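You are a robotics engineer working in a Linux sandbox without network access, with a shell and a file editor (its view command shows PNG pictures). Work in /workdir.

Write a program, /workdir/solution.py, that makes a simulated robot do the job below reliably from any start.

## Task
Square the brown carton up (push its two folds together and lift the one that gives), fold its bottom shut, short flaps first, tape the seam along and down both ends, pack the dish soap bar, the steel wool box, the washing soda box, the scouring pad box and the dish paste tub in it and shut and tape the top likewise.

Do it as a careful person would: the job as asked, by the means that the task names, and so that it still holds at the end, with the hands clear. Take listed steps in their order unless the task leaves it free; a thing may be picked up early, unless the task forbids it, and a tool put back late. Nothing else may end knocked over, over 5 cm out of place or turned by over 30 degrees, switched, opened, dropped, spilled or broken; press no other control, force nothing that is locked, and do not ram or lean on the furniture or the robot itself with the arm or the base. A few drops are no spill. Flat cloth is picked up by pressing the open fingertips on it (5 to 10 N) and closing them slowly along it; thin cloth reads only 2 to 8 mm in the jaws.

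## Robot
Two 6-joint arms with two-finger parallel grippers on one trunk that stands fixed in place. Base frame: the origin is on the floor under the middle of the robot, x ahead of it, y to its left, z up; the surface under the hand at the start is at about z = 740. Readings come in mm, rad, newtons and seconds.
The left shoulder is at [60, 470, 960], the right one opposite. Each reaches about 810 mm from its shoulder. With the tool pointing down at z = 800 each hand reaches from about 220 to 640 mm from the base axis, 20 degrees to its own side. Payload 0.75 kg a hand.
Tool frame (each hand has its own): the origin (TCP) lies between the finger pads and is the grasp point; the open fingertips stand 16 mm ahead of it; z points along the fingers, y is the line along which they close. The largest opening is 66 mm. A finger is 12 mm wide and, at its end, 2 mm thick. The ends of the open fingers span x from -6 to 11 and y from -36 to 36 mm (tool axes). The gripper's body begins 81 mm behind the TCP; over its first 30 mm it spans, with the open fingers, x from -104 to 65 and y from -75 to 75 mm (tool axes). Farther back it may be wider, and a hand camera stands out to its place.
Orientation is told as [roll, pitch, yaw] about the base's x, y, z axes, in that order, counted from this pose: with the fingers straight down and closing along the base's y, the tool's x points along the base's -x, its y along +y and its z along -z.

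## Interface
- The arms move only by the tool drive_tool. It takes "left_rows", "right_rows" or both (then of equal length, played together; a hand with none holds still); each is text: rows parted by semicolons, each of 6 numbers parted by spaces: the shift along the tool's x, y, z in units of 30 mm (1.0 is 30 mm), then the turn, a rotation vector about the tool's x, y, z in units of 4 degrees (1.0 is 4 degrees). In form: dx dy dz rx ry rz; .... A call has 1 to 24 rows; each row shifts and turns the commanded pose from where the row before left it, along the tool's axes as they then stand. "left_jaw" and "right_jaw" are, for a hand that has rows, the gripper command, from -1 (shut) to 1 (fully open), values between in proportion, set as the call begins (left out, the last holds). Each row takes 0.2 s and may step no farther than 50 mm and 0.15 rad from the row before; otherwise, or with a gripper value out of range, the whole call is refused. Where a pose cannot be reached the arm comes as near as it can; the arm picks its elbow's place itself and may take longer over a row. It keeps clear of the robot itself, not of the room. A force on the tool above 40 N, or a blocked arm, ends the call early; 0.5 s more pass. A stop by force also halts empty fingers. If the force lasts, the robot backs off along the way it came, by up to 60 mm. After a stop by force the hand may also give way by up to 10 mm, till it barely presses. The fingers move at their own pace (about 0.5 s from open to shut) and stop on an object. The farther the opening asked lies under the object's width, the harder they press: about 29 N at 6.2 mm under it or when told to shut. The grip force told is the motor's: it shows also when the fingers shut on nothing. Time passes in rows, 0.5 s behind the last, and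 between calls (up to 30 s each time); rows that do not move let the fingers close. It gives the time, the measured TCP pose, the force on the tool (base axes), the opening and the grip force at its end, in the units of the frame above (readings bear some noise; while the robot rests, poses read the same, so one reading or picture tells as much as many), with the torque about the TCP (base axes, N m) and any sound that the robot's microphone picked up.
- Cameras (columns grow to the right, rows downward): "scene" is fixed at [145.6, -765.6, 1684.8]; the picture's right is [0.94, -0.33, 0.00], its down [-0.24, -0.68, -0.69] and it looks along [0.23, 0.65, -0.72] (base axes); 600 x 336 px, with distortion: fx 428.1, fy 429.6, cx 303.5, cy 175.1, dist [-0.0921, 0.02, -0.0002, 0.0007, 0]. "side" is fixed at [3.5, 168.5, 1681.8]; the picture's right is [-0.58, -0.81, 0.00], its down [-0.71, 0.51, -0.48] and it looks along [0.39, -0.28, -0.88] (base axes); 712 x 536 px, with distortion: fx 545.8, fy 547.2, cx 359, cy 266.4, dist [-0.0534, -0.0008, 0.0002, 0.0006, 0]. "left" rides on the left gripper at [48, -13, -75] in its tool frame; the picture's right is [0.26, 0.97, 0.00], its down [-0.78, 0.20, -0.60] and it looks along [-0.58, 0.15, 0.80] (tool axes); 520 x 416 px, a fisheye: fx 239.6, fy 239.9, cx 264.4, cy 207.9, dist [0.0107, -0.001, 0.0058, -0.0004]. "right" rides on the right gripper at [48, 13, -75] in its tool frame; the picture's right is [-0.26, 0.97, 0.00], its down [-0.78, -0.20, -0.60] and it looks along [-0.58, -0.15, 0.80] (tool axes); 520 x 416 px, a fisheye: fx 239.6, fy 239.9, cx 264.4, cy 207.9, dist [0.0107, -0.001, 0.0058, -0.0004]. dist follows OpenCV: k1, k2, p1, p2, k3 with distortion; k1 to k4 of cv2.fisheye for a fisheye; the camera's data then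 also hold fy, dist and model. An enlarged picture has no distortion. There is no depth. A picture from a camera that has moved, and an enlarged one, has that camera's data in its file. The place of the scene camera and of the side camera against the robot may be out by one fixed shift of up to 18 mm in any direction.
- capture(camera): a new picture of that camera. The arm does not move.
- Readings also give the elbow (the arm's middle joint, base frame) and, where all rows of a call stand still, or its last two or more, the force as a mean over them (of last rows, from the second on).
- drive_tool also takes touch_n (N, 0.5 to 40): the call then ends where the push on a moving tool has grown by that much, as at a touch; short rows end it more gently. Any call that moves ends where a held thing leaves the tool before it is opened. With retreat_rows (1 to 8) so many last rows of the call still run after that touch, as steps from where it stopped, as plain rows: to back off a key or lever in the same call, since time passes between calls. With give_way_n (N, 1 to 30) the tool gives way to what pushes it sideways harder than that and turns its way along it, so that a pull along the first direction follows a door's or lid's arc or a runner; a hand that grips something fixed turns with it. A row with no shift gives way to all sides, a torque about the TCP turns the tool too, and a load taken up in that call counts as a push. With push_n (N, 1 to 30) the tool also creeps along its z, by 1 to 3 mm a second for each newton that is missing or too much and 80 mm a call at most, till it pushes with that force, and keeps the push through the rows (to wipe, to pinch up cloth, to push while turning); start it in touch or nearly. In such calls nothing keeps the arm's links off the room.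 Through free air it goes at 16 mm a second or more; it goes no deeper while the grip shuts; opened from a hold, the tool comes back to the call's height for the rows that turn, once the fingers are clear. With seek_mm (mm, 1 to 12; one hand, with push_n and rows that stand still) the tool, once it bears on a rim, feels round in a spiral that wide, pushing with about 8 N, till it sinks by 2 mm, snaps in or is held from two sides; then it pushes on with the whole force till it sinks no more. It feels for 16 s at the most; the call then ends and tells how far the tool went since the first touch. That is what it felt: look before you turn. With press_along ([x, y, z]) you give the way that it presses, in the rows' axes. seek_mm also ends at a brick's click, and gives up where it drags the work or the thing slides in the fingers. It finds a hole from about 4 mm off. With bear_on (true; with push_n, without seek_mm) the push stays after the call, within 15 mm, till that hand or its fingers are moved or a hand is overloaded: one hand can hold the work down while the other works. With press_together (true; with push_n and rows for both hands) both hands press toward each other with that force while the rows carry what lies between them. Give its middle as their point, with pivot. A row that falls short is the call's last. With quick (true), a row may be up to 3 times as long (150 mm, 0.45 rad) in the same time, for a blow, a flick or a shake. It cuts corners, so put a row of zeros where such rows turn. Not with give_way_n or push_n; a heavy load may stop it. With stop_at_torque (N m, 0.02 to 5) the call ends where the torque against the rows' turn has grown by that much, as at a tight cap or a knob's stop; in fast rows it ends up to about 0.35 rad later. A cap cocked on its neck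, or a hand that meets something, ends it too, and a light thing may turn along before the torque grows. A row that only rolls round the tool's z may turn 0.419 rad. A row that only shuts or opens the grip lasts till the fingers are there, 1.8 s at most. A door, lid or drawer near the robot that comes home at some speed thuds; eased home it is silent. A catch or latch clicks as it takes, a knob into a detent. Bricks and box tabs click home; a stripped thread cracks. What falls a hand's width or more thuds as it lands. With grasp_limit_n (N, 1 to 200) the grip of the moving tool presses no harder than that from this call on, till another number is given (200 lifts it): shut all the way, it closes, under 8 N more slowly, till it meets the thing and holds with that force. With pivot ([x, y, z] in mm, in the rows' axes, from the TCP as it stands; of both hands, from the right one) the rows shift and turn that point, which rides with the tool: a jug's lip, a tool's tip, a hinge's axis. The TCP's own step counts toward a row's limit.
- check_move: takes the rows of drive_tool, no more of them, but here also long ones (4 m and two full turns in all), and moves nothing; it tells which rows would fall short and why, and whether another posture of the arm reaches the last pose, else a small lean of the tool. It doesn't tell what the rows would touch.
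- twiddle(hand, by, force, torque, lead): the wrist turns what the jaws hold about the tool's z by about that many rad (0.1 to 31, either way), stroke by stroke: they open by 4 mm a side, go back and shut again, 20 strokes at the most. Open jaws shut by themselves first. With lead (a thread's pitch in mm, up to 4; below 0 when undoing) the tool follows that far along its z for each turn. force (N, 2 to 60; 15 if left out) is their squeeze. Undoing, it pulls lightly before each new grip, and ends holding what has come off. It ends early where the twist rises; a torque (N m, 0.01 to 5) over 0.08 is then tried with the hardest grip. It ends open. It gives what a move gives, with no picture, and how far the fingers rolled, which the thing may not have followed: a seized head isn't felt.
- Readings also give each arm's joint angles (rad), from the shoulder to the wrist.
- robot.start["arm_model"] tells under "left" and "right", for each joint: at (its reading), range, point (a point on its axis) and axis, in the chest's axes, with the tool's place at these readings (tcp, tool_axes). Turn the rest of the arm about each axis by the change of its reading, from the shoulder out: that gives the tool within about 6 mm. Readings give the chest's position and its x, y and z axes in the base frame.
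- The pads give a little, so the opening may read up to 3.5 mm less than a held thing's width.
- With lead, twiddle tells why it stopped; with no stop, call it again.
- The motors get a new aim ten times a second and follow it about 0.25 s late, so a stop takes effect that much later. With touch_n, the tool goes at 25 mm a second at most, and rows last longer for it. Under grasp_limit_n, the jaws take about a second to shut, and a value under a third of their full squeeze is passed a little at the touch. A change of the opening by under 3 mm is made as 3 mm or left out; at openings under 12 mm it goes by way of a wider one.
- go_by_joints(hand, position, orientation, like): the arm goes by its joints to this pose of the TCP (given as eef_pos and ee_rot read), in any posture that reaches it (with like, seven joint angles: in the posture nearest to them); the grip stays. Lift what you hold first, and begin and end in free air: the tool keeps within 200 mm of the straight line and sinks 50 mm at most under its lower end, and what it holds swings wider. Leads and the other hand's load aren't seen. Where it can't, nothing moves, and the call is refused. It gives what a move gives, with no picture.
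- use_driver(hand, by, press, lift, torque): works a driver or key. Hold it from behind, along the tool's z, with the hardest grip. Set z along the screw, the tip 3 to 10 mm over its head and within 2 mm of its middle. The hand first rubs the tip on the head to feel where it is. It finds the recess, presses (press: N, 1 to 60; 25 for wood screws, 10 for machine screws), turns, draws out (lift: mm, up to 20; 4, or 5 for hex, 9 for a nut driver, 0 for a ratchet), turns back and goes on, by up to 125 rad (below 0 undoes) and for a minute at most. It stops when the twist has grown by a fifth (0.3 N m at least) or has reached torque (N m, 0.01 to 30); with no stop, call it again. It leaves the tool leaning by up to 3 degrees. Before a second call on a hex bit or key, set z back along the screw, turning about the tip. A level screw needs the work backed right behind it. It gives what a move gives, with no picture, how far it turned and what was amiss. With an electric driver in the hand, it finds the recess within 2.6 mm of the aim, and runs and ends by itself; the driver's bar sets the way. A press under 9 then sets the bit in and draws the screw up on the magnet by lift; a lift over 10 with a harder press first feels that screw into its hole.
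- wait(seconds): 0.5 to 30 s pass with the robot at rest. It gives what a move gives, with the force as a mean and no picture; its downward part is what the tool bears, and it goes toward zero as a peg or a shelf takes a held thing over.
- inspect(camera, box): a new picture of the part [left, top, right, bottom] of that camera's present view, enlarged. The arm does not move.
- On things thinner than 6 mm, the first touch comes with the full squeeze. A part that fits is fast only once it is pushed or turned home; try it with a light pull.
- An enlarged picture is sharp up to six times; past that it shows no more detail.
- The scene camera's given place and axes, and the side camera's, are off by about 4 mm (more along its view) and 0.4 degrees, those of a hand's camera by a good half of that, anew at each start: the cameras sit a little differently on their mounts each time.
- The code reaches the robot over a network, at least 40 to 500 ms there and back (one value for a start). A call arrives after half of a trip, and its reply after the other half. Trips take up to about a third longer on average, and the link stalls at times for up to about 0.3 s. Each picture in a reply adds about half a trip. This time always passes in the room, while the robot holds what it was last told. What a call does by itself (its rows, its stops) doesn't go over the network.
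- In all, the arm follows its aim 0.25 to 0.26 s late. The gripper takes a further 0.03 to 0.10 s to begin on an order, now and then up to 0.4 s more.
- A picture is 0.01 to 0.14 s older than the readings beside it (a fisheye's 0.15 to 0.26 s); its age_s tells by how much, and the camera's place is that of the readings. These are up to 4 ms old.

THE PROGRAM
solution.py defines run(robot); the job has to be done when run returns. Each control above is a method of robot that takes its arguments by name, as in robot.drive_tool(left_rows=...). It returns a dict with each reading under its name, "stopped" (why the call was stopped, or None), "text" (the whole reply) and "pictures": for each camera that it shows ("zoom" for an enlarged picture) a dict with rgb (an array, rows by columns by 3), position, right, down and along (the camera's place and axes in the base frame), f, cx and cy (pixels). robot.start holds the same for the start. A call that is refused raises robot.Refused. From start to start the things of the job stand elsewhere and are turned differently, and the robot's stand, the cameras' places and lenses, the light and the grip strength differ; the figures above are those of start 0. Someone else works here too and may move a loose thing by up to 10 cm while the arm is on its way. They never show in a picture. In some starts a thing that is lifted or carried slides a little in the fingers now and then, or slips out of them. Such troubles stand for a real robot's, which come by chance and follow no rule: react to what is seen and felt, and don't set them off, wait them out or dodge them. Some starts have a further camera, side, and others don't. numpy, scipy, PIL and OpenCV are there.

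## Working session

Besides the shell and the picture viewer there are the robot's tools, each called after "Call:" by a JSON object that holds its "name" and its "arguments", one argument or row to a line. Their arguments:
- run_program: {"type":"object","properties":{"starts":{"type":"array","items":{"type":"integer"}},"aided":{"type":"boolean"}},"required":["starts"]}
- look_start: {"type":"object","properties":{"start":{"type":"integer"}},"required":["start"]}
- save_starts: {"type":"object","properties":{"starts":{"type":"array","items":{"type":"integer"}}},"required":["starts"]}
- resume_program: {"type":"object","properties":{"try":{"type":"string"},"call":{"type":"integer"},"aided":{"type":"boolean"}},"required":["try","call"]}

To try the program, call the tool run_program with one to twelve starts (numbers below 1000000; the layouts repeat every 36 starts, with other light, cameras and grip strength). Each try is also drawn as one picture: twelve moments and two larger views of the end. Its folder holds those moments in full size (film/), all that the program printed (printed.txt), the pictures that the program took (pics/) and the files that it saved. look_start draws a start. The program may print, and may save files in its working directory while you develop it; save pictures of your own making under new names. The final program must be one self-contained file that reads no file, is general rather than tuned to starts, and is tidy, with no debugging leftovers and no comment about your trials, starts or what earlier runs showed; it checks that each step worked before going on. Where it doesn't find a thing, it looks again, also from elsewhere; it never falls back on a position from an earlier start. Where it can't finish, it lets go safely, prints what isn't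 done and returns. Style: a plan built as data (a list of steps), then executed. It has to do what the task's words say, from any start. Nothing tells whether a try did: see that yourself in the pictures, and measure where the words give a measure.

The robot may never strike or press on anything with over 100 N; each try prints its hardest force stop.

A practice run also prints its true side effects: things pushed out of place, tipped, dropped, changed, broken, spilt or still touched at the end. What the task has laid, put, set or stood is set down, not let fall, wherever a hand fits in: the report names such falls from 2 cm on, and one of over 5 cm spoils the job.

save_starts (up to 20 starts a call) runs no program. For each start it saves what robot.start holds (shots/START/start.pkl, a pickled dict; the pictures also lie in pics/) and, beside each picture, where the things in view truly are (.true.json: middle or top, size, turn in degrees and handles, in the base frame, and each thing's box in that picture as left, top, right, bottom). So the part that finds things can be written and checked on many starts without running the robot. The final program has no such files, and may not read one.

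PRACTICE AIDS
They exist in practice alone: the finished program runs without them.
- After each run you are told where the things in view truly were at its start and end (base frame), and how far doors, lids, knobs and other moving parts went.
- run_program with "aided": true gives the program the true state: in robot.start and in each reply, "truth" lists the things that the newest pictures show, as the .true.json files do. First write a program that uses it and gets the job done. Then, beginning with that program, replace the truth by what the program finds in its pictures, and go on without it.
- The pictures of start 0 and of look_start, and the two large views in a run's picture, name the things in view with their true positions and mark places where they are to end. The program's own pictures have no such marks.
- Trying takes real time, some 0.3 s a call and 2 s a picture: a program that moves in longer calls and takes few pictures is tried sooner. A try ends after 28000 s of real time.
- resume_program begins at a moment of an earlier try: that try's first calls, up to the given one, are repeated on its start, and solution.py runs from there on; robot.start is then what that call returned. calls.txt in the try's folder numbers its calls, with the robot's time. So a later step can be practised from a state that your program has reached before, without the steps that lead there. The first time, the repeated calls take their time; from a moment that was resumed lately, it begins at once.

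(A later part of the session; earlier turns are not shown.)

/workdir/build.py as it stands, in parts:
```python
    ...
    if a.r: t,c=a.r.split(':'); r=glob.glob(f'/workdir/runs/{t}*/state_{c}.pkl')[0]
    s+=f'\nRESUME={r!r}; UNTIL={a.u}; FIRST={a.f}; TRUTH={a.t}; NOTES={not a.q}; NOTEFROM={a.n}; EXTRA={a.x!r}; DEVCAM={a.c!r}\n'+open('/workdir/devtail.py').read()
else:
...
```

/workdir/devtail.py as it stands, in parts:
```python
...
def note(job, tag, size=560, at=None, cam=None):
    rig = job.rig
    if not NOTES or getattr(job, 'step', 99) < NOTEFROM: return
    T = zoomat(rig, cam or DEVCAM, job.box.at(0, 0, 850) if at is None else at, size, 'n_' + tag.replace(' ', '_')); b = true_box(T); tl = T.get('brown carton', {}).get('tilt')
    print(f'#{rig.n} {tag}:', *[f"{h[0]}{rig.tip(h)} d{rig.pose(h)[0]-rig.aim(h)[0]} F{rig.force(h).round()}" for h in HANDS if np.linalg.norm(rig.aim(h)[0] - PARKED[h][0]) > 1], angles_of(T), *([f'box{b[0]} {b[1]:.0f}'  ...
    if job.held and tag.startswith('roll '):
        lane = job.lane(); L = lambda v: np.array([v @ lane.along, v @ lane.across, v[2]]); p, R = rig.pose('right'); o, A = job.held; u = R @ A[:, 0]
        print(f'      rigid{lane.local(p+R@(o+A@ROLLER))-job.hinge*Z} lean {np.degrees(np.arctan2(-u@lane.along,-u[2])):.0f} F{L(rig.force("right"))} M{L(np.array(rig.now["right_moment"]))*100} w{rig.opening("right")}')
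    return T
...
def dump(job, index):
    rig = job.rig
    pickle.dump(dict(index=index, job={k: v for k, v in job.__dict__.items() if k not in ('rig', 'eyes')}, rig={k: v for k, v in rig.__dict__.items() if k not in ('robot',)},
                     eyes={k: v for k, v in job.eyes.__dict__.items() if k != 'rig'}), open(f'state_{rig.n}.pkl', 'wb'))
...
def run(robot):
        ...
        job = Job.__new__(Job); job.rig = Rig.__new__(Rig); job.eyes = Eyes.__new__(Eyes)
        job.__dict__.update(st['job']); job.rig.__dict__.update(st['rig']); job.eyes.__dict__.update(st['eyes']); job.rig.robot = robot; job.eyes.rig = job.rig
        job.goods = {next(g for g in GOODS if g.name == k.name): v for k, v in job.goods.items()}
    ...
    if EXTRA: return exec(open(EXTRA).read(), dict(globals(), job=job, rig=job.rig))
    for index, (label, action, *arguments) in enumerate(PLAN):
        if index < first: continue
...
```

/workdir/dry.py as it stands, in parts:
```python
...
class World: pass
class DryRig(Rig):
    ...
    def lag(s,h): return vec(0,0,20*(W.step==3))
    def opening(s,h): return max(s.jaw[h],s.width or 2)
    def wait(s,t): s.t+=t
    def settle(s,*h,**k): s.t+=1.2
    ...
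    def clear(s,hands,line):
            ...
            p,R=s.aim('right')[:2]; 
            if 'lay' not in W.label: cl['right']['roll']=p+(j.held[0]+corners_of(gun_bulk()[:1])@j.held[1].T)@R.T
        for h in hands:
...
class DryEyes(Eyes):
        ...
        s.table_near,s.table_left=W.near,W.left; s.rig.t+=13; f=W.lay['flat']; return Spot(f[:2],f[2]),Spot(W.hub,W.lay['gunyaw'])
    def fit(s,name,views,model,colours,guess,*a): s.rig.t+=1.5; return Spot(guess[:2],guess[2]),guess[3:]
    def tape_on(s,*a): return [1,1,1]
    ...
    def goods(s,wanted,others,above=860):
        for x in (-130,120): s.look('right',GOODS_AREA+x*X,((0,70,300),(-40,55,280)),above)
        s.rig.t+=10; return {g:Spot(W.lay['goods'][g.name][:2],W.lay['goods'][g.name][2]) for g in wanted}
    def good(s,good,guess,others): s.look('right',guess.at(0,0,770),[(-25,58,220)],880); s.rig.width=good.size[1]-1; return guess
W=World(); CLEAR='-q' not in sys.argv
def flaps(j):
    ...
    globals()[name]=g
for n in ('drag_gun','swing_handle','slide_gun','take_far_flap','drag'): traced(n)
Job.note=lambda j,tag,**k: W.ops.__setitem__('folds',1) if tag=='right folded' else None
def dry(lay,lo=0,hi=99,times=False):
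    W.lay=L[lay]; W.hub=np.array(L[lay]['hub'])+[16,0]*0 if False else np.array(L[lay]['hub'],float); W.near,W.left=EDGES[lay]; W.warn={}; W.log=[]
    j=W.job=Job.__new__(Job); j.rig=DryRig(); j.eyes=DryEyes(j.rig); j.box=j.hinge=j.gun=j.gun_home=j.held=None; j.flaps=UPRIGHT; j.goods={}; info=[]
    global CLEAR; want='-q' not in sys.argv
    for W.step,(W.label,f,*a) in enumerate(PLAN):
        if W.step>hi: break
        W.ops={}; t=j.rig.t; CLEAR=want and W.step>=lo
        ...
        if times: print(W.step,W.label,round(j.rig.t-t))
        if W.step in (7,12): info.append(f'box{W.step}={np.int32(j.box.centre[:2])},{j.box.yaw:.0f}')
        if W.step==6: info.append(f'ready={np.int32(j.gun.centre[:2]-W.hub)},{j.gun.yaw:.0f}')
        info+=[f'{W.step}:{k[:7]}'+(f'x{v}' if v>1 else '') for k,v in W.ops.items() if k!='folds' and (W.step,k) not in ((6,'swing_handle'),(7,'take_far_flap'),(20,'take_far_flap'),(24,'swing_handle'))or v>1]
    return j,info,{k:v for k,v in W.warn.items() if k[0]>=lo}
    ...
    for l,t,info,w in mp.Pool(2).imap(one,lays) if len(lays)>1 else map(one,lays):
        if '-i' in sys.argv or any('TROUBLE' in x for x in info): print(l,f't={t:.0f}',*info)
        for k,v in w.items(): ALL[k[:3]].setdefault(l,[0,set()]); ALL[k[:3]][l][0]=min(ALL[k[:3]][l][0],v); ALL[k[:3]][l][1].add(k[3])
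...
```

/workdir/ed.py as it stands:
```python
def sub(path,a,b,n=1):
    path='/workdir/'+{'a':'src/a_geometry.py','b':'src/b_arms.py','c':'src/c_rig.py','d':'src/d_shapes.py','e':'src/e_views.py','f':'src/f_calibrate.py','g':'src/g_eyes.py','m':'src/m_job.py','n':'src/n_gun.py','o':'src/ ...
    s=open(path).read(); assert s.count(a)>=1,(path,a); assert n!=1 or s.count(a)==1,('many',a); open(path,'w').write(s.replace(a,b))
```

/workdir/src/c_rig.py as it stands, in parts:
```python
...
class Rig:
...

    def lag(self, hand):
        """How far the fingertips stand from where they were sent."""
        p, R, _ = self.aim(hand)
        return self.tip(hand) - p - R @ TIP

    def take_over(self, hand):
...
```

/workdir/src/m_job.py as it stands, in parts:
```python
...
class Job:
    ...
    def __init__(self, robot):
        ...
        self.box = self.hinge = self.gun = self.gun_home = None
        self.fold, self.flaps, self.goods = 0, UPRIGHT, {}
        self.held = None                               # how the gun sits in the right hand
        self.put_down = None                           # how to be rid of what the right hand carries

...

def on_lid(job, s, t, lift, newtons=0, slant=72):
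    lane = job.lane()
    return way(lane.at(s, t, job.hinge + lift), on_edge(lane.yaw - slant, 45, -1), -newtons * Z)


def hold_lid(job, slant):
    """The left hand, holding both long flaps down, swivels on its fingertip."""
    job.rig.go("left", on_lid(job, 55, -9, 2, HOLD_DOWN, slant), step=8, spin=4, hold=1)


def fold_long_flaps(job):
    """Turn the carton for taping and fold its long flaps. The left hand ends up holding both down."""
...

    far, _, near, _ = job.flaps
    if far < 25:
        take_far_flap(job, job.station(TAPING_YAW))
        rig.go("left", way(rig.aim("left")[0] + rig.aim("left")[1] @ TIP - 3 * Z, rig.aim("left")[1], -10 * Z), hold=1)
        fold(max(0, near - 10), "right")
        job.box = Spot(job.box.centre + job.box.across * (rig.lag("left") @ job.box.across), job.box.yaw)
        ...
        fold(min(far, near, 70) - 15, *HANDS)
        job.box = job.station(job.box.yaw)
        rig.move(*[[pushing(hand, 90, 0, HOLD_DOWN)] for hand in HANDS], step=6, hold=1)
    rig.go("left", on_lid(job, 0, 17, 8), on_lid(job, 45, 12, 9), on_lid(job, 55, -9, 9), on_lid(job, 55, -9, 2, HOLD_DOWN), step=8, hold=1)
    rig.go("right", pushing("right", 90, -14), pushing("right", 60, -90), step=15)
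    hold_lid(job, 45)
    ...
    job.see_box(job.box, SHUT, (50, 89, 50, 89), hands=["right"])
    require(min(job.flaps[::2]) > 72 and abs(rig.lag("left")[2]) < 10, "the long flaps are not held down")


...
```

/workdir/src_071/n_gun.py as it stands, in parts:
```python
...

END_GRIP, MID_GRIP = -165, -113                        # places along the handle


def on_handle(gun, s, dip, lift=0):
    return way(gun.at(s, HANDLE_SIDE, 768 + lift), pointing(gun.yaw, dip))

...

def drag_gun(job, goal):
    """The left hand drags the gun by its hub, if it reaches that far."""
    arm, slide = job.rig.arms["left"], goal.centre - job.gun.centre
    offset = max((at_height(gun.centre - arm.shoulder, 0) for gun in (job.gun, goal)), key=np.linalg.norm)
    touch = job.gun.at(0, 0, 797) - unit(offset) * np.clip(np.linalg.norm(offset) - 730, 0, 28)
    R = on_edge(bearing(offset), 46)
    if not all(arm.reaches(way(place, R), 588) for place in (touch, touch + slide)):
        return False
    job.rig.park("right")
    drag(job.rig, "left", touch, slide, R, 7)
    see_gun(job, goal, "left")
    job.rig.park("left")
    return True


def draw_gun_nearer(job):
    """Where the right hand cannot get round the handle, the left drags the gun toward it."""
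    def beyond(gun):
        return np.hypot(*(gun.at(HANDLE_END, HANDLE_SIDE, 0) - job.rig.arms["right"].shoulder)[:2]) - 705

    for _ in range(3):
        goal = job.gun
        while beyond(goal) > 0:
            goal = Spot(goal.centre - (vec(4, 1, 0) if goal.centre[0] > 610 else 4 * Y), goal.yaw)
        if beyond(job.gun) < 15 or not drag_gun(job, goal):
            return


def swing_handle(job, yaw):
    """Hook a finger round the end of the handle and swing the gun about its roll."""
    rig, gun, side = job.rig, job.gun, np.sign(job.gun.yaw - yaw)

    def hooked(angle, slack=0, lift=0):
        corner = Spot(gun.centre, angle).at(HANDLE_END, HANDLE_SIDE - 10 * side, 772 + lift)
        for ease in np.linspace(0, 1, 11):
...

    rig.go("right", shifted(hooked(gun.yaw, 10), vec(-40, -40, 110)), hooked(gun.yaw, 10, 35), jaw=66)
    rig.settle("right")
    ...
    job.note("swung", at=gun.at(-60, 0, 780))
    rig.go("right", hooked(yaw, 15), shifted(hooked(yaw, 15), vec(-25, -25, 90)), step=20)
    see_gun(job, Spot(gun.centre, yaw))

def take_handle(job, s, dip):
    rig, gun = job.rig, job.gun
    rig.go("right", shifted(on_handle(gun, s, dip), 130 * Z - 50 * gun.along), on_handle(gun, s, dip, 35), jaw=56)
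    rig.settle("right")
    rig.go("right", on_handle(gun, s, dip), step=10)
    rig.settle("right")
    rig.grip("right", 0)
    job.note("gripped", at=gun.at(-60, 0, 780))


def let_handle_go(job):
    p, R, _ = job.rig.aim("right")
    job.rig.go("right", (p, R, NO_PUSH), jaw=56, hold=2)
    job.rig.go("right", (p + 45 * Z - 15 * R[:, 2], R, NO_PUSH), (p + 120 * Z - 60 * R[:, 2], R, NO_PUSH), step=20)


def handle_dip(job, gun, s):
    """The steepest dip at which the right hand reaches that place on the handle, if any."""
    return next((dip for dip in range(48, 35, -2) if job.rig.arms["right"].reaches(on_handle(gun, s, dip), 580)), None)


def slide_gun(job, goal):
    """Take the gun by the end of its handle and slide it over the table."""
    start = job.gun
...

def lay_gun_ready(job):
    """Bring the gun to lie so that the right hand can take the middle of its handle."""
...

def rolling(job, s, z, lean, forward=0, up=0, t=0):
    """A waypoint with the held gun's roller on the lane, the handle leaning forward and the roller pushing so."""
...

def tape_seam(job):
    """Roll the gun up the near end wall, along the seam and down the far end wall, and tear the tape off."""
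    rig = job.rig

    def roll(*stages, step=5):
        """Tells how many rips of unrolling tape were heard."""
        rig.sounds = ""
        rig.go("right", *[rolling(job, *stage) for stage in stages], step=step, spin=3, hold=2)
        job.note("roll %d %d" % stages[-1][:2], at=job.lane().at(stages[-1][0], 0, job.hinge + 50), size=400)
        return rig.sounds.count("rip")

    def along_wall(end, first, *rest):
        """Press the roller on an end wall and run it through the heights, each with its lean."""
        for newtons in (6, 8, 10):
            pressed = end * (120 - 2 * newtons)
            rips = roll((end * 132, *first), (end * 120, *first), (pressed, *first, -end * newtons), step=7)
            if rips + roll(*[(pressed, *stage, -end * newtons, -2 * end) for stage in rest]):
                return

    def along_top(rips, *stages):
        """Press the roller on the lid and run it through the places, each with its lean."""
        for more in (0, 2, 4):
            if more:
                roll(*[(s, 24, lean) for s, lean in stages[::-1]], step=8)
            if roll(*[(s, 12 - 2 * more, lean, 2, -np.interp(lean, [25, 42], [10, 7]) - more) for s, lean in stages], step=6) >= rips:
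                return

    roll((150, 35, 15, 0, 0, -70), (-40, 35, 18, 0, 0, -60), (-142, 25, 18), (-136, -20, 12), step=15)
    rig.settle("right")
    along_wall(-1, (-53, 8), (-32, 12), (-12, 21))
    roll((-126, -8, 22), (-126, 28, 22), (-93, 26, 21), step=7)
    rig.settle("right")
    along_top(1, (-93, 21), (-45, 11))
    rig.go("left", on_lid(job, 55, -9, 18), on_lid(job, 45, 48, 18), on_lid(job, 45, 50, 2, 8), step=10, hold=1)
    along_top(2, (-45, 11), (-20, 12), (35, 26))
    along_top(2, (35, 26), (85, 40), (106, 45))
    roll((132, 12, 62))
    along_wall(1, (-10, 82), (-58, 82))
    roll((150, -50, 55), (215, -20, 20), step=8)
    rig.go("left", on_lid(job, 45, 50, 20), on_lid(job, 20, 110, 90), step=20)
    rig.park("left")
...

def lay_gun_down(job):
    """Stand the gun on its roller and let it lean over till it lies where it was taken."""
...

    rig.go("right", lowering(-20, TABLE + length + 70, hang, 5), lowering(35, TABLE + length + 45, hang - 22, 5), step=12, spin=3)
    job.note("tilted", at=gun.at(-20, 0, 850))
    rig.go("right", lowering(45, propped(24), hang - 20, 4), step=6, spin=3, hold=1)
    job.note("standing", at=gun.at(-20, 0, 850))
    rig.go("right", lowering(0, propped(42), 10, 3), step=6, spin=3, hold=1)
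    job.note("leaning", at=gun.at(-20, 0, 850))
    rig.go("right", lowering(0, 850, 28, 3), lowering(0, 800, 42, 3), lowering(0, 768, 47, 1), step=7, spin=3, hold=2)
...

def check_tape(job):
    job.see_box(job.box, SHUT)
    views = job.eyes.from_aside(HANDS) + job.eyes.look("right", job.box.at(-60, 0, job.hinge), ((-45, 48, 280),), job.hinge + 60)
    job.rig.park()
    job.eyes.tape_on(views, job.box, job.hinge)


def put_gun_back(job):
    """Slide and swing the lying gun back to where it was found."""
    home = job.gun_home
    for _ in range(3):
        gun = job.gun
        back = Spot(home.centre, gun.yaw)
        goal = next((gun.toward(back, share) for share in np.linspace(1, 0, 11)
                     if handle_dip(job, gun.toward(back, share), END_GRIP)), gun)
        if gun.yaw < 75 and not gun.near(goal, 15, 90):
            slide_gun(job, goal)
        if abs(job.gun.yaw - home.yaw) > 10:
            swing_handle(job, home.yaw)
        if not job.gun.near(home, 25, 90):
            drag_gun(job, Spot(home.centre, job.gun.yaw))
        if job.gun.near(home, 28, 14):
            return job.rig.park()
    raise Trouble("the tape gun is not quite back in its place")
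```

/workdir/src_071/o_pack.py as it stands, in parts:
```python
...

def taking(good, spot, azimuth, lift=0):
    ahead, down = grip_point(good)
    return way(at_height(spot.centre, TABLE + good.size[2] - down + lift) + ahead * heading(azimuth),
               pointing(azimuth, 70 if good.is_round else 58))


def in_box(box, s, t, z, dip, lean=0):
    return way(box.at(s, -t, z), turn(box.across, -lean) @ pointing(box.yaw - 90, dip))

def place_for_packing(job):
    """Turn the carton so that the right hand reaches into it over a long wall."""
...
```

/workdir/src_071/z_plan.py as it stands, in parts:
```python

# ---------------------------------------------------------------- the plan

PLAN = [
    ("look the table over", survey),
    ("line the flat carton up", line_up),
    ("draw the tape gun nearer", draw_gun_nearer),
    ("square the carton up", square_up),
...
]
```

```bash
cd /workdir && cat > e4.py <<'E'
from ed import sub
sub('c','''    def lag(self, hand):
        """How far the fingertips stand from where they were sent."""
        p, R, _ = self.aim(hand)
        return self.tip(hand) - p - R @ TIP
''','''    def aimed_tip(self, hand):
        p, R, _ = self.aim(hand)
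        return p + R @ TIP

    def lag(self, hand):
        """How far the fingertips stand from where they were sent."""
        return self.tip(hand) - self.aimed_tip(hand)
''')
sub('m','''way(rig.aim("left")[0] + rig.aim("left")[1] @ TIP - 3 * Z, rig.aim("left")[1], -10 * Z)''','''way(rig.aimed_tip("left") - 3 * Z, rig.aim("left")[1], -10 * Z)''')
sub('m','''    job.rig.go("left", on_lid(job, 55, -9, 2, HOLD_DOWN, slant), step=8, spin=4, hold=1)
''','''    job.rig.go("left", way(job.rig.aimed_tip("left"), on_edge(job.lane().yaw - slant, 45, -1), -HOLD_DOWN * Z), spin=4, hold=1)
''')
sub('m','''def on_lid(job, s, t, lift, newtons=0, slant=72):
    lane = job.lane()
    return way(lane.at(s, t, job.hinge + lift), on_edge(lane.yaw - slant, 45, -1), -newtons * Z)
''','''def on_lid(job, s, t, lift, newtons=0):
    lane = job.lane()
    return way(lane.at(s, t, job.hinge + lift), on_edge(lane.yaw - 72, 45, -1), -newtons * Z)
''')
sub('m','''    far, _, near, _ = job.flaps
    if far < 25:
        take_far_flap(job, job.station(TAPING_YAW))
''','''    far, _, near, _ = job.flaps
    goal = job.station(TAPING_YAW)
    if far < 25:
        take_far_flap(job, goal)
''')
sub('m','''        job.box = job.station(job.box.yaw)
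        rig.move(*[[pushing(hand, 90, 0, HOLD_DOWN)] for hand in HANDS], step=6, hold=1)
''','')
sub('m','''    rig.go("right", pushing("right", 90, -14)''','''    if not job.box.near(goal, 28, 7):
        job.box = goal
        rig.move([on_lid(job, 55, -9, 2, HOLD_DOWN)], [pushing("right", 90, 0, HOLD_DOWN)], step=5, spin=2, hold=1)
    rig.go("right", pushing("right", 90, -14)''')
sub('m','''    require(min(job.flaps[::2]) > 72 and abs(rig.lag("left")[2]) < 10, "the long flaps are not held down")
''','''    require(min(job.flaps[::2]) > 72 and lid_is_held(job), "the long flaps are not held down")
''')
sub('m','''def fold_long_flaps(job):''','''def lid_is_held(job):
    return (abs(job.lane().local(job.rig.tip("left")) - vec(55, -9, job.hinge)) < (30, 18, 11)).all()


def fold_long_flaps(job):''')

s=open('src/n_gun.py').read()
def swap(first,last,new):
    global s
    a=s.index(first); b=s.index(last,a) if last else len(s); s=s[:a]+new+s[b:]
swap('END_GRIP, MID','def on_handle','''END_GRIP, MID_GRIP = -165, -113                        # places along the handle
READY_YAW = 62


''')
swap('def drag_gun','def swing_handle','''def drag_gun(job, goal):
    """The left hand drags the gun toward the goal by a fingertip over its weight, after pulling that into reach if need be."""
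    shoulder = at_height(job.rig.arms["left"].shoulder, 797)
    start, end = (gun.at(-22, -11, 797) - shoulder for gun in (job.gun, goal))
    touch, beyond = capped(start, 733), np.linalg.norm(start) - 733
    slide = -(beyond + 8) * unit(start) if beyond > 8 else capped(end, 733) - touch
    if beyond < 45:
        job.rig.park("right")
        drag(job.rig, "left", shoulder + touch, slide, on_edge(bearing(touch), 46), 7)
        job.note("dragged", at=job.gun.at(-60, 0, 780))
        see_gun(job, Spot(job.gun.centre + slide, job.gun.yaw), "left")
        job.rig.park("left")


def handle_distance(job, gun):
    return np.hypot(*(gun.at(HANDLE_END, HANDLE_SIDE, 0) - job.rig.arms["right"].shoulder)[:2])


def nearer(gun):
    """The gun a little nearer to the right arm, without coming into the carton's room."""
    return Spot(gun.centre - 4 * (heading(READY_YAW) if gun.centre[0] > 600 else Y), gun.yaw)


def draw_gun_nearer(job):
    """Where the right hand cannot get round the handle, the left drags the gun toward it."""
    for _ in range(4):
        goal = job.gun
        while handle_distance(job, goal) > 700:
            goal = nearer(goal)
        if handle_distance(job, job.gun) > 728:
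            drag_gun(job, goal)


''')
s=s.replace('''    rig.go("right", shifted(hooked(gun.yaw, 10), vec(-40, -40, 110)), hooked(gun.yaw, 10, 35), jaw=66)''','''    rig.go("right", shifted(hooked(gun.yaw, 10), vec(-60, -50, 95)), hooked(gun.yaw, 10, 35), jaw=66)''')
s=s.replace('''shifted(hooked(yaw, 15), vec(-25, -25, 90)), step=20)''','''shifted(hooked(yaw, 15), vec(-10, -10, 35)), shifted(hooked(yaw, 15), vec(-60, -50, 95)), step=20)''')
swap('def take_handle','def handle_dip','''def take_handle(job, s, dip):
    rig, gun = job.rig, job.gun
    rig.go("right", shifted(on_handle(gun, s, dip), 130 * Z - 50 * gun.along), on_handle(gun, s, dip, 35), jaw=56)
    rig.settle("right")
    rig.go("right", on_handle(gun, s, dip), step=10)
    rig.settle("right")
    rig.grip("right", 0, grasp_limit_n=200)
    job.note("gripped", at=gun.at(-60, 0, 780))
    require_handle(job)


def require_handle(job):
    require(15 < job.rig.opening("right") < 30, "the handle of the tape gun is not in the fingers")


def let_handle_go(job):
    p, R, _ = job.rig.aim("right")
    job.rig.go("right", (p, R, NO_PUSH), jaw=56, hold=2)
    job.held = job.put_down = None
    job.rig.go("right", (p + 45 * Z - 15 * R[:, 2], R, NO_PUSH), (p + 120 * Z - 60 * R[:, 2], R, NO_PUSH), step=20)


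''')
swap('def lay_gun_ready','def rolling','''def can_lift(job, gun, stretch):
    return gun.yaw < READY_YAW + 10 and job.rig.arms["right"].stretch(*on_handle(gun, MID_GRIP, 47)[:2]) < stretch


def ready_place(job):
    gun = Spot(job.gun.centre, min(job.gun.yaw, READY_YAW))
    while not can_lift(job, gun, 526):
        gun = nearer(gun)
    return gun


def lay_gun_ready(job):
    """Bring the gun to lie so that the right hand can lift it by the middle of its handle."""
    for _ in range(6):
        if can_lift(job, job.gun, 542):
            return
        if job.gun.yaw < READY_YAW + 10 and handle_dip(job, job.gun, END_GRIP):
            slide_gun(job, ready_place(job))
        else:
            swing_handle(job, min(READY_YAW, job.gun.yaw - 8))
    raise Trouble("the tape gun does not come within reach")


def make_gun_ready(job):
    see_gun(job, job.gun)
    draw_gun_nearer(job)
    lay_gun_ready(job)
    job.rig.park()


def take_gun(job):
    """Lift the gun by its handle and let it swing plumb between the fingers."""
    rig = job.rig
    see_gun(job, job.gun)
    lay_gun_ready(job)
    take_handle(job, MID_GRIP, 47)
    gun, hanging = job.gun, job.lane().at(215, -90, 1075)
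    pivot = gun.local(rig.tip("right", TIP - 3 * Z))
    lift = [way(gun.at(MID_GRIP - back, HANDLE_SIDE, z), pointing(gun.yaw, dip), carried * Z)
            for back, z, dip, carried in ((0, 768, 47, 0), (12, 790, 47, 3), (45, 880, 46, 3), (85, 1000, 42, 5), (105, 1050, 38, 5))]

    def lower_again():
        rig.go("right", *[stage for stage in lift[::-1] if stage[0][2] < rig.pose("right")[0][2] + 10], step=8, spin=3, hold=1)
        let_handle_go(job)

    job.put_down = lower_again
    rig.go("right", *lift[1:], step=10, spin=3, hold=1)
    require(rig.lag("right")[2] > -40, "the tape gun does not come up")
    rig.go("right", way(hanging, pointing(job.box.yaw - 90, HANGING_DIP[job.hinge]), 5 * Z), step=10, spin=3, hold=3)
    rig.grip("right", 0, grasp_limit_n=14)
    hold_lid(job, 72)
    rig.grip("right", 0, grasp_limit_n=200)
    rig.arms["right"].trim = np.zeros(6)
    down = unit(rig.pose("right")[1].T @ -Z * [1, 0, 1])
    axes = np.c_[down, Y, np.cross(down, Y)]
    job.held, job.put_down = (TIP - 3 * Z - axes @ vec(pivot[0], HANDLE_SIDE, pivot[2]), axes), lambda: break_off_taping(job)
    require_handle(job)
    job.held = job.eyes.held_gun(*job.held)
    job.note("plumb", at=hanging - 100 * Z)
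    require(lid_is_held(job), "the long flaps are not held down")


def roller(job):
    """Where on the lane, and how high above the lid's hinges, the roller is if the gun has not given in the fingers."""
    (p, R), (origin, axes) = job.rig.pose("right"), job.held
    return job.lane().local(p + R @ (origin + axes @ ROLLER)) - job.hinge * Z


''')
s=s.replace('''READY_YAW = 62
''','''READY_YAW = 62
HANGING_DIP = {ON_FLAPS: 36, ON_BOTTOM: 44}            # the steeper the fingers cross the handle, the firmer they hold it
''')
swap('def tape_seam','def lay_gun_down','''def tape_seam(job):
    """Roll the gun up the near end wall, along the seam and down the far end wall, and tear the tape off."""
    rig, aside = job.rig, np.zeros(3)

    def roll(*stages, step=5):
        """Keeps the roller to the seam, and tells how many rips of unrolling tape were heard."""
        rig.sounds = ""
        rig.go("right", *[shifted(rolling(job, *stage), aside) for stage in stages], step=step, spin=3, hold=2)
        aside[:] = capped(aside - 0.6 * roller(job)[1] * job.lane().across, 15)
        job.note("roll %d %d" % stages[-1][:2], at=job.lane().at(stages[-1][0], 0, job.hinge + 50), size=400)
        require_handle(job)
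        return rig.sounds.count("rip")

    def hover(*stages):
        roll(*stages, step=9)
        aside[:] = 0
        rig.settle("right")

    def up_near_wall():
        """The handle is pried against the fingers to press the roller on the wall."""
        rips = 0
        for pry, enough in ((28, 2), (38, 1), (48, 1)):
            hover((-136, -15, 12), (-133, -66, 6))
            pressed = [(pry - 116, z, lean - pry / 4, 6, 2, -pry / 6) for z, lean in ((-57, 11), (-45, 12), (-34, 15), (-10, 24))]
            rips += roll((-120, -63, 6), *pressed[:2], step=6) + roll(*pressed[2:])
            if rips >= enough:
                return

    def along_top(rips, *stages):
        """Press the roller on the lid and run it through the places, each with its lean."""
        for more in (0, 2, 4):
            if more:
                roll(*[(s, 24, lean) for s, lean in stages[::-1]], step=8)
            if roll(*[(s, 12 - 2 * more, lean, 2, -np.interp(lean, [25, 42], [10, 7]) - more) for s, lean in stages], step=6) >= rips:
                return
        raise Trouble("no tape comes off the roll")

    def down_far_wall():
        """The gun lies nearly level and pushes the roller on the wall by its length."""
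        hover((134, 10, 62), (136, -12, 82))
        roll((120, -12, 82), (106, -14, 82, -7), step=7)
        z = -14
        for _ in range(3):
            if roller(job)[2] > -46:
                z -= min(roller(job)[2] + 54, 45)
                roll((106, z, 82, -7, -2))

    rig.go("right", rolling(job, 150, 35, 15, t=-70), rolling(job, -40, 35, 18, t=-60), rolling(job, -142, 25, 18), step=15, spin=3)
    up_near_wall()
    roll((-123, -4, 22), (-120, 24, 22), (-95, 26, 21), step=7)
    aside[:] = 0
    rig.settle("right")
    along_top(1, (-93, 21), (-45, 11))
    rig.go("left", on_lid(job, 55, -9, 18), on_lid(job, 45, 48, 18), on_lid(job, 45, 50, 2, 8), step=10, hold=1)
    along_top(2, (-45, 11), (-20, 12), (35, 26))
    along_top(1, (35, 26), (85, 40), (100, 44))
    down_far_wall()
    roll((150, -50, 55), (215, -20, 20), step=8)
    job.flaps = SHUT
    rig.go("left", on_lid(job, 45, 50, 20), on_lid(job, 20, 110, 90), step=20)
    rig.park("left")


def break_off_taping(job):
    """Bring the gun clear of the carton from wherever the taping stopped, and lay it down."""
    s, t, z = roller(job)
    if s < 160 and z < 400:
        job.rig.go("right", rolling(job, 1.2 * s, 35, np.interp(s, [0, 120], [15, 45]), t=t), rolling(job, 200, 35, 18, t=-60), step=10, spin=3)
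    lay_gun_down(job)


'''.replace(' and z < 400','').replace('s, t, z = roller','s, t, _ = roller'))
s=s.replace('''    rig, gun = job.rig, job.gun
    origin, axes = job.held
''','''    rig, gun = job.rig, job.gun
    if not job.held:
        return
    origin, axes = job.held
''')
s=s.replace('''    job.note("standing", at=gun.at(-20, 0, 850))
''','''    job.put_down = lambda: tip_over(job)
''').replace('''    rig.go("right", lowering(-20, TABLE + length + 70''','''    def let_it_lie():
        rig.go("right", lowering(0, 850, 28, 3), lowering(0, 800, 42, 3), lowering(0, 768, 47, 1), step=7, spin=3, hold=2)
        let_handle_go(job)

    rig.go("right", lowering(-20, TABLE + length + 70''').replace('lambda: tip_over(job)','let_it_lie').replace('''    job.note("tilted", at=gun.at(-20, 0, 850))
''','')
swap('    job.note("leaning"','def check_tape','''    let_it_lie()
    see_gun(job, gun)


''')
swap('def check_tape',None,'''def check_tape(job):
    job.see_box(job.box, SHUT, (50, 89, 50, 89))
    views = job.eyes.from_aside(HANDS) + job.eyes.look("right", job.box.at(-60, 0, job.hinge), ((-45, 48, 280),), job.hinge + 60)
    job.rig.park()
    left, seam, right = job.eyes.tape_on(views, job.box, job.hinge)
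    require(seam > 0.75 and min(left, right) > 0.6, "the tape has gaps")


def put_gun_back(job):
    """Slide and swing the lying gun back to where it was found."""
    home = job.gun_home
    see_gun(job, job.gun)
    for _ in range(4):
        gun = job.gun
        if gun.near(home, 28, 16):
            return job.rig.park()
        back = Spot(home.centre, gun.yaw)
        goal = next((gun.toward(back, share) for share in np.linspace(1, 0, 21)
                     if handle_dip(job, gun.toward(back, share), END_GRIP)), gun)
        if gun.yaw < 75 and not gun.near(goal, 15, 90):
            slide_gun(job, goal)
        if abs(job.gun.yaw - home.yaw) > 14:
            swing_handle(job, home.yaw - 5)
        if not job.gun.near(home, 25, 90):
            drag_gun(job, home)
    require(job.gun.near(home, 42, 24), "the tape gun is not quite back in its place")
''')
open('src/n_gun.py','w').write(s)

s=open('src/o_pack.py').read()
swap('def taking','def in_box','''def taking(good, spot, azimuth, lift=0):
    ahead, down = grip_point(good)
    return way(at_height(spot.centre, TABLE + good.size[2] - down + lift) + ahead * heading(azimuth),
               pointing(azimuth, 70 if good.is_round else 58))


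''')
swap('def place_for_packing',None,'''def outward(job, spot):
    return spot.centre - at_height(job.rig.arms["right"].shoulder, 0)


def above(job, good, spot, azimuth):
    """A waypoint over a good's place, clear of all that lies on the table."""
    back = np.interp(np.linalg.norm(outward(job, spot)), [400, 600], [0, 45])
    return shifted(taking(good, spot, azimuth, 110), -back * unit(outward(job, spot)))


def find_goods(job):
    """Look the goods' side of the table over. Those that are not seen keep their last known places."""
    wanted = [good for good in GOODS if good not in job.packed]
    before, job.goods = job.goods, {}
    job.goods = before | job.eyes.goods(wanted, job.bulk(), (job.hinge or 770) + 115)


def require_good(job, good):
    require(abs(job.rig.opening("right") - good.size[1] + 1.5) < 5, f"the {good.name} is not in the fingers")


def pick(job, good):
    """Take one of the goods off the table, drawing it nearer first if need be."""
    rig, arm, deeper = job.rig, job.rig.arms["right"], 0
    for _ in range(6):
        spot = good in job.goods and job.eyes.good(good, job.goods[good], job.bulk(but=good))
        if not spot:
            find_goods(job)
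            continue
        job.goods[good], out = spot, outward(job, spot)
        azimuth = bearing(out) + (0 if good.is_round else wrap(spot.yaw - bearing(out) - 10, 180) + 10)
        short = next((mm for mm in range(0, 150, 5) if arm.reaches(shifted(taking(good, spot, azimuth, 30), -mm * unit(out)), 578)), 0)
        if short:
            slide = -(short + 15) * unit(out)
            drag(rig, "right", at_height(spot.centre, TABLE + good.size[2] + 2), slide, on_edge(bearing(out), 48), 4)
            job.goods[good] = Spot(spot.centre + slide, spot.yaw)
            continue
        depth = deeper + np.interp(np.linalg.norm(out), [350, 550], [5, 0])
        rig.go("right", above(job, good, spot, azimuth), taking(good, spot, azimuth, 25), jaw=66)
        rig.settle("right")
        rig.go("right", taking(good, spot, azimuth, -depth), step=8)
        rig.settle("right")
        rig.grip("right", 0)
        job.note("taken", at=spot.at(0, 0, 800))
        try:
            require_good(job, good)
            rig.go("right", taking(good, spot, azimuth, 45), above(job, good, spot, azimuth), step=15)
            require_good(job, good)
        except Trouble:
            rig.grip("right", 66)
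            rig.go("right", taking(good, spot, azimuth, 45), above(job, good, spot, azimuth), step=15)
            deeper = min(deeper + 4, 8)
        else:
            job.put_down = lambda: set_down(job, good, spot, azimuth, depth)
            return depth
    raise Trouble(f"the {good.name} was not found or does not stay in the fingers")


def set_down(job, good, spot, azimuth, depth):
    rig = job.rig
    rig.go("right", above(job, good, spot, azimuth), taking(good, spot, azimuth, 45), step=20, spin=6)
    rig.settle("right")
    rig.go("right", taking(good, spot, azimuth, 10), taking(good, spot, azimuth, -depth - 2), step=9, hold=1)
    job.note("set down", at=spot.at(0, 0, 800))
    rig.grip("right", 66)
    job.goods[good], job.put_down = Spot(spot.centre, azimuth), None
    rig.go("right", taking(good, spot, azimuth, 45), above(job, good, spot, azimuth), step=20)


def work_area(job):
    """The room that the carton, the hands at its folds and the handle of the gun will need on the table."""
    ready = ready_place(job)
    guns = (job.gun, Spot(job.gun.centre, ready.yaw), job.gun.toward(ready, 0.5), ready)
    return (solids([drum(TABLE * Z, 145, 1)], job.station(0))
            + solids([block(TABLE * Z, vec(360, 250, 1)), block(TABLE * Z, vec(410, 100, 1))], job.flat_place())
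            + [gun.place(block(vec(-130, HANDLE_SIDE, TABLE), vec(170, 84, 1))) for gun in guns])


def free_place(job, good, area):
    """The nearest place outside the area where the table is bare and the fingers have room round the good, if any."""
    arm = job.rig.arms["right"]
    others = [solid for other, spot in job.goods.items() if other is not good for solid in solids(other.shape(), spot)]
    room, outside = (3 * cv2.distanceTransform(np.pad(free, 1).astype(np.uint8), cv2.DIST_L2, 5)[1:-1, 1:-1]
                     for free in (job.eyes.bare & ~covered(others, MAP), ~covered(area, MAP)))
    room = np.minimum(room, outside + 10)
    for needed in (46, 40):
        for place in sorted(MAP[::2, ::2][room[::2, ::2] > needed], key=lambda p: np.linalg.norm(p - job.goods[good].centre)):
            out = outward(job, Spot(place, 0))
            for turned in (0, -20, 20, -40, 40) if np.linalg.norm(out) > 320 else ():
                spot = Spot(place, bearing(out) + turned)
                ends = np.round((spot.place(np.outer([-16, 16], X)) - MAP[0, 0])[:, :2] / 3).astype(int)
                if (good.is_round or room[tuple(ends.T)].min() > needed) and arm.reaches(taking(good, spot, spot.yaw, 45), 565):
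                    return spot


def clear_work_area(job):
    """Set aside the goods that lie where the work is to be done."""
    find_goods(job)
    area = work_area(job)
    for good in sorted(job.goods, key=lambda good: -job.goods[good].centre[0]):
        points = between(corners_of(solids(good.shape(), job.goods[good])), *edge_points(good.shape(), 12))
        spot = covered(area, points).any() and free_place(job, good, area)
        if spot:
            depth = pick(job, good)
            set_down(job, good, spot, spot.yaw, depth)
    job.rig.park()


def place_for_packing(job):
    """Turn the carton so that the right hand reaches into it over a long wall."""
    bring_box(job, job.station(180, 310))


def pack(job, good, s, t, z, dip):
    """Set one of the goods down in the carton, the fingertips at s along the seam, t beyond it and the height z."""
    rig = job.rig
    if good in job.packed:
        return
    pick(job, good)
    job.see_box(job.box, job.flaps, hands=["left"])
    require(job.box.near(job.station(180, 310), 35, 15), "the carton has been moved")
    box, lean, entry = job.box, 0.42 * s, max(68, dip + 2)
    outside = in_box(box, s / 4, -130, CARRY_HEIGHT, dip)
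    descent = [in_box(box, s / 4, t - 30, CARRY_HEIGHT, dip), in_box(box, 0.7 * s, t - 22, 925, dip + 2, lean),
               in_box(box, 0.8 * s, t - 6, 885, entry - 2, lean), in_box(box, 0.85 * s, t - 3, 850, entry, lean),
               in_box(box, 0.95 * s, t, z + 15, dip + 1, lean)]
    rig.go("right", outside, step=22, spin=6)
    require_good(job, good)
    rig.go("right", descent[0], step=22, spin=6)
    job.packed.append(good)
    job.put_down = None
    del job.goods[good]
    rig.go("right", *descent[1:3], step=15, spin=4)
    rig.settle("right")
    rig.go("right", *descent[3:], in_box(box, s, t, z, dip, lean), step=8, spin=3, hold=1)
    job.note("down")
    rig.grip("right", min(66, good.size[1] + 14))
    job.note("let go")
    rig.go("right", *descent[:2:-1], step=12)
    rig.go("right", *descent[2::-1], outside)


def place_for_closing(job):
    job.see_box(job.box, job.flaps)
    bring_box(job, job.station(90, 375))
''')
open('src/o_pack.py','w').write(s)
sub('m','''        self.fold, self.flaps, self.goods = 0, UPRIGHT, {}
''','''        self.fold, self.flaps, self.goods, self.packed = 0, UPRIGHT, {}, []
''')
open('src/z_plan.py','w').write('''

# ---------------------------------------------------------------- the plan

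TRIES = 3


class Step:
    """A step of the plan. If it fails, work is taken up again so many steps back; without a needed one the job ends."""

    def __init__(self, label, action, *arguments, back=0, needed=True):
        self.label, self.action, self.arguments, self.back, self.needed = label, action, arguments, back, needed


def taping(face):
    return [
        Step(f"lay the tape gun ready for the {face}", make_gun_ready),
        Step(f"fold the long {face} flaps", fold_long_flaps),
        Step(f"take the tape gun for the {face}", take_gun, back=2),
        Step(f"tape the {face}", tape_seam, back=3),
        Step(f"lay the tape gun down after the {face}", lay_gun_down),
        Step(f"see the {face} taped without gaps", check_tape, back=5, needed=False),
    ]


PLAN = [
    Step("find the carton and the tape gun", survey),
    Step("draw the tape gun nearer", draw_gun_nearer),
    Step("clear the work area", clear_work_area),
    Step("square the carton up", square_up),
    Step("stand it bottom up", stand_bottom_up, back=1),
    Step("fold the short bottom flaps", fold_short_flaps),
    *taping("bottom"),
    Step("turn the carton over", turn_over),
    Step("place it for packing", place_for_packing),
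    Step("pack the dish soap bar at the left end", pack, SOAP, 50, 42, 783, 60, back=1),
    Step("pack the scouring pad box at the right end", pack, PADS, -50, 42, 786, 60, back=2),
    Step("pack the washing soda box between them", pack, SODA, 0, 48, 780, 59, back=3),
    Step("pack the steel wool box on the scouring pads", pack, WOOL, -54, 44, 825, 65, back=4),
    Step("pack the dish paste tub on the washing soda", pack, TUB, -2, 29, 807, 72, back=5),
    Step("place the carton for closing", place_for_closing),
    Step("fold the short top flaps", fold_short_flaps_on_goods),
    *taping("top"),
    Step("put the tape gun back", put_gun_back),
]


def let_go(job):
    """Put down what is carried, draw the hands back from the work and park them."""
    rig = job.rig
    for hand in HANDS:
        for _ in range(2):
            with suppress(Trouble, rig.robot.Refused):
                if hand == "right" and job.put_down:
                    job.put_down()
        with suppress(Trouble, rig.robot.Refused):
            p, R = rig.pose(hand)
            clear = (job.hinge or TABLE + 40) + 120
            if p[2] < clear:
                rig.go(hand, (p, R, NO_PUSH), jaw=rig.opening(hand) + 24, hold=2)
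                rig.go(hand, (p - 40 * R[:, 2] + 10 * Z, R, NO_PUSH), (at_height(p - 70 * R[:, 2], clear), R, NO_PUSH), step=15)
        with suppress(Trouble, rig.robot.Refused):
            rig.park(hand)
    job.held = job.put_down = None


def carry_out(job, plan):
    """Work through the plan, looking again and going back after a setback. Gives the steps that are not done."""
    index, setbacks, undone, shaken = 0, [], [], False
    while index < len(plan):
        step = plan[index]
        try:
            if shaken:
                job.see_box_again()
            step.action(job, *step.arguments)
            index, shaken = index + 1, False
        except Exception as trouble:
            print(f"Could not {step.label}: {trouble}")
            let_go(job)
            setbacks.append(step)
            shaken = True
            if setbacks.count(step) < TRIES:
                index -= step.back
            elif step.needed:
                break
            else:
                undone.append(step)
                index += 1
    return undone + plan[index:]


def run(robot):
    undone = carry_out(Job(robot), PLAN)
    print("Not done: " + "; ".join(step.label for step in undone) if undone else "The carton is packed and taped.")
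''')

# dev tools
s=open('devtail.py').read()
swap('    for index, (label',None,'''    def wrapped(index, step):
        def action(job, *arguments):
            job.step = index
            try:
                step.action(job, *arguments)
            except Trouble as e:
                print('TROUBLE in', index, step.label, ':', e, f'call {job.rig.n} t={job.rig.now["t"]:.0f}'); job.note('trouble'); raise
            except Exception:
                print('TROUBLE', traceback.format_exc(), loud=True); raise
            dump(job, index + 1); print(f'== {index} {step.label} done at call {job.rig.n} t={job.rig.now["t"]:.0f}')
        return Step(step.label, action, *step.arguments, back=min(step.back, index - first), needed=step.needed)
    undone = carry_out(job, [wrapped(i, step) for i, step in enumerate(PLAN) if first <= i <= UNTIL])
    print('undone:', [step.label for step in undone][:3], loud=True)
''')
s=s.replace("if k not in ('rig', 'eyes')}","if k not in ('rig', 'eyes', 'put_down')}").replace("job.rig.robot = robot;","job.rig.robot = robot; job.put_down = None; job.packed = [g for g in GOODS if g.name in [k.name for k in job.packed]];")
s=s.replace('''F{rig.force(h).round()}" for h''','''F{rig.force(h).round()} w{rig.opening(h):.0f}" for h''').replace("13 < getattr(job, 'step', 0) < 22","13 < getattr(job, 'step', 0) < 23")
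s=s.replace('''w{rig.opening("right")}')''','''w{rig.opening("right")*10:.0f}')''').replace('''    if not NOTES or''','''    if not job.box or not NOTES or''')
open('devtail.py','w').write(s)
s=open('dry.py').read()
s=s.replace("return Spot(guess[:2],guess[2]),guess[3:]","return 1,guess").replace("def opening(s,h): return max(s.jaw[h],s.width or 2)","def opening(s,h): return max(s.jaw[h],s.width or 2) if W.label.startswith(('pack','clear')) else 22")
s=s.replace("s.rig.t+=10; return {g:Spot(W.lay['goods'][g.name][:2],W.lay['goods'][g.name][2]) for g in wanted}","""s.rig.t+=10; out={g:Spot(W.lay['goods'][g.name][:2],W.lay['goods'][g.name][2]) for g in wanted}
        s.bare=BARE[W.l] if W.l in BARE else (MAP[...,0]>W.near)&(MAP[...,1]<W.left)&(MAP[...,1]>-440+W.left-325)&~covered(others+[block(vec(W.near+205,W.left-655,750),vec(215,215,10)),block(vec(W.hub[0]+200,0,750),vec(170,2000,10))]+[b for g,sp in out.items() for b in solids(g.shape(),sp)],MAP)
        return out""")
s=s.replace("W=World();","BARE=pickle.load(open('/workdir/bare.pkl','rb')); W=World();")
s=s.replace("j.flaps=UPRIGHT; j.goods={};","j.flaps=UPRIGHT; j.goods={}; j.fold=0; j.packed=[]; j.put_down=None; W.l=lay;")
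s=s.replace("for W.step,(W.label,f,*a) in enumerate(PLAN):\n","for W.step,st in enumerate(PLAN):\n        W.label,f,a=st.label,st.action,st.arguments\n")
s=s.replace("'take_far_flap','drag'):","'take_far_flap','drag','set_down'):").replace("(20,'take_far_flap'),(24,'swing_handle')","(22,'take_far_flap'),(27,'swing_handle'),(13,'take_far_flap'),(19,'take_far_flap')")
s=s.replace("        if W.step==6:","""        if W.step==2: W.area=work_area(j); W.after=dict(j.goods); info+=['STAYS '+g.name for g,sp in j.goods.items() if covered(W.area,corners_of(solids(g.shape(),sp))).any()]
        if W.step==6:""").replace("if W.step in (7,12): info","if 0: info").replace("any('TROUBLE' in x for x in info)","any('TROUBLE' in x or 'STAYS' in x for x in info)")
s=s.replace("    def wait(s,t)","    def tip(s,h,point=TIP): return Rig.tip(s,h,point)\n    def wait(s,t)").replace("if 'lay' not in W.label","if 'down' not in W.label")
open('dry.py','w').write(s)
E
python3 e4.py && python3 build.py && python3 dry.py 20 -t -i
```

```text
2078 lines
0 find the carton and the tape gun 69
1 draw the tape gun nearer 0
2 clear the work area 51
3 square the carton up 90
4 stand it bottom up 26
5 fold the short bottom flaps 32
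6 lay the tape gun ready for the bottom 23
7 fold the long bottom flaps 52
8 take the tape gun for the bottom 29
9 tape the bottom 69
10 lay the tape gun down after the bottom 24
11 see the bottom taped without gaps 9
12 turn the carton over 51
13 place it for packing 23
14 pack the dish soap bar at the left end 34
15 pack the scouring pad box at the right end 38
16 pack the washing soda box between them 34
17 pack the steel wool box on the scouring pads 32
18 pack the dish paste tub on the washing soda 35
19 place the carton for closing 26
20 fold the short top flaps 52
21 lay the tape gun ready for the top 6
22 fold the long top flaps 51
23 take the tape gun for the top 29
24 tape the top 69
25 lay the tape gun down after the top 24
26 see the top taped without gaps 9
27 put the tape gun back 21
20 t=1008 2:set_dow ready=[0 0],62
3 b hands n=1 20:-13 m151,m152,m153
3 r cam-goods n=1 20:-1 m115,m127,m129
5 b hands n=1 20:-12 m237,m240
7 b hands n=1 20:-14 m293,m294,m333
9 b hands n=1 20:-22 n208,n248,n254
10 r lift n=1 20:-8 n294
14 r bigcam-box n=1 20:-3 o158,o160,o162
14 r body-box n=1 20:-3 o158,o160
14 r rail-box n=1 20:-0 o158,o160
15 r bigcam-box n=1 20:-2 o158,o160,o162
15 r body-box n=1 20:-3 o158,o160
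15 r rail-box n=1 20:-0 o158,o160
20 b hands n=1 20:-1 m258
22 b hands n=1 20:-14 m293,m294,m333
24 b hands n=1 20:-22 n208,n248,n254
25 r lift n=1 20:-9 n294
```

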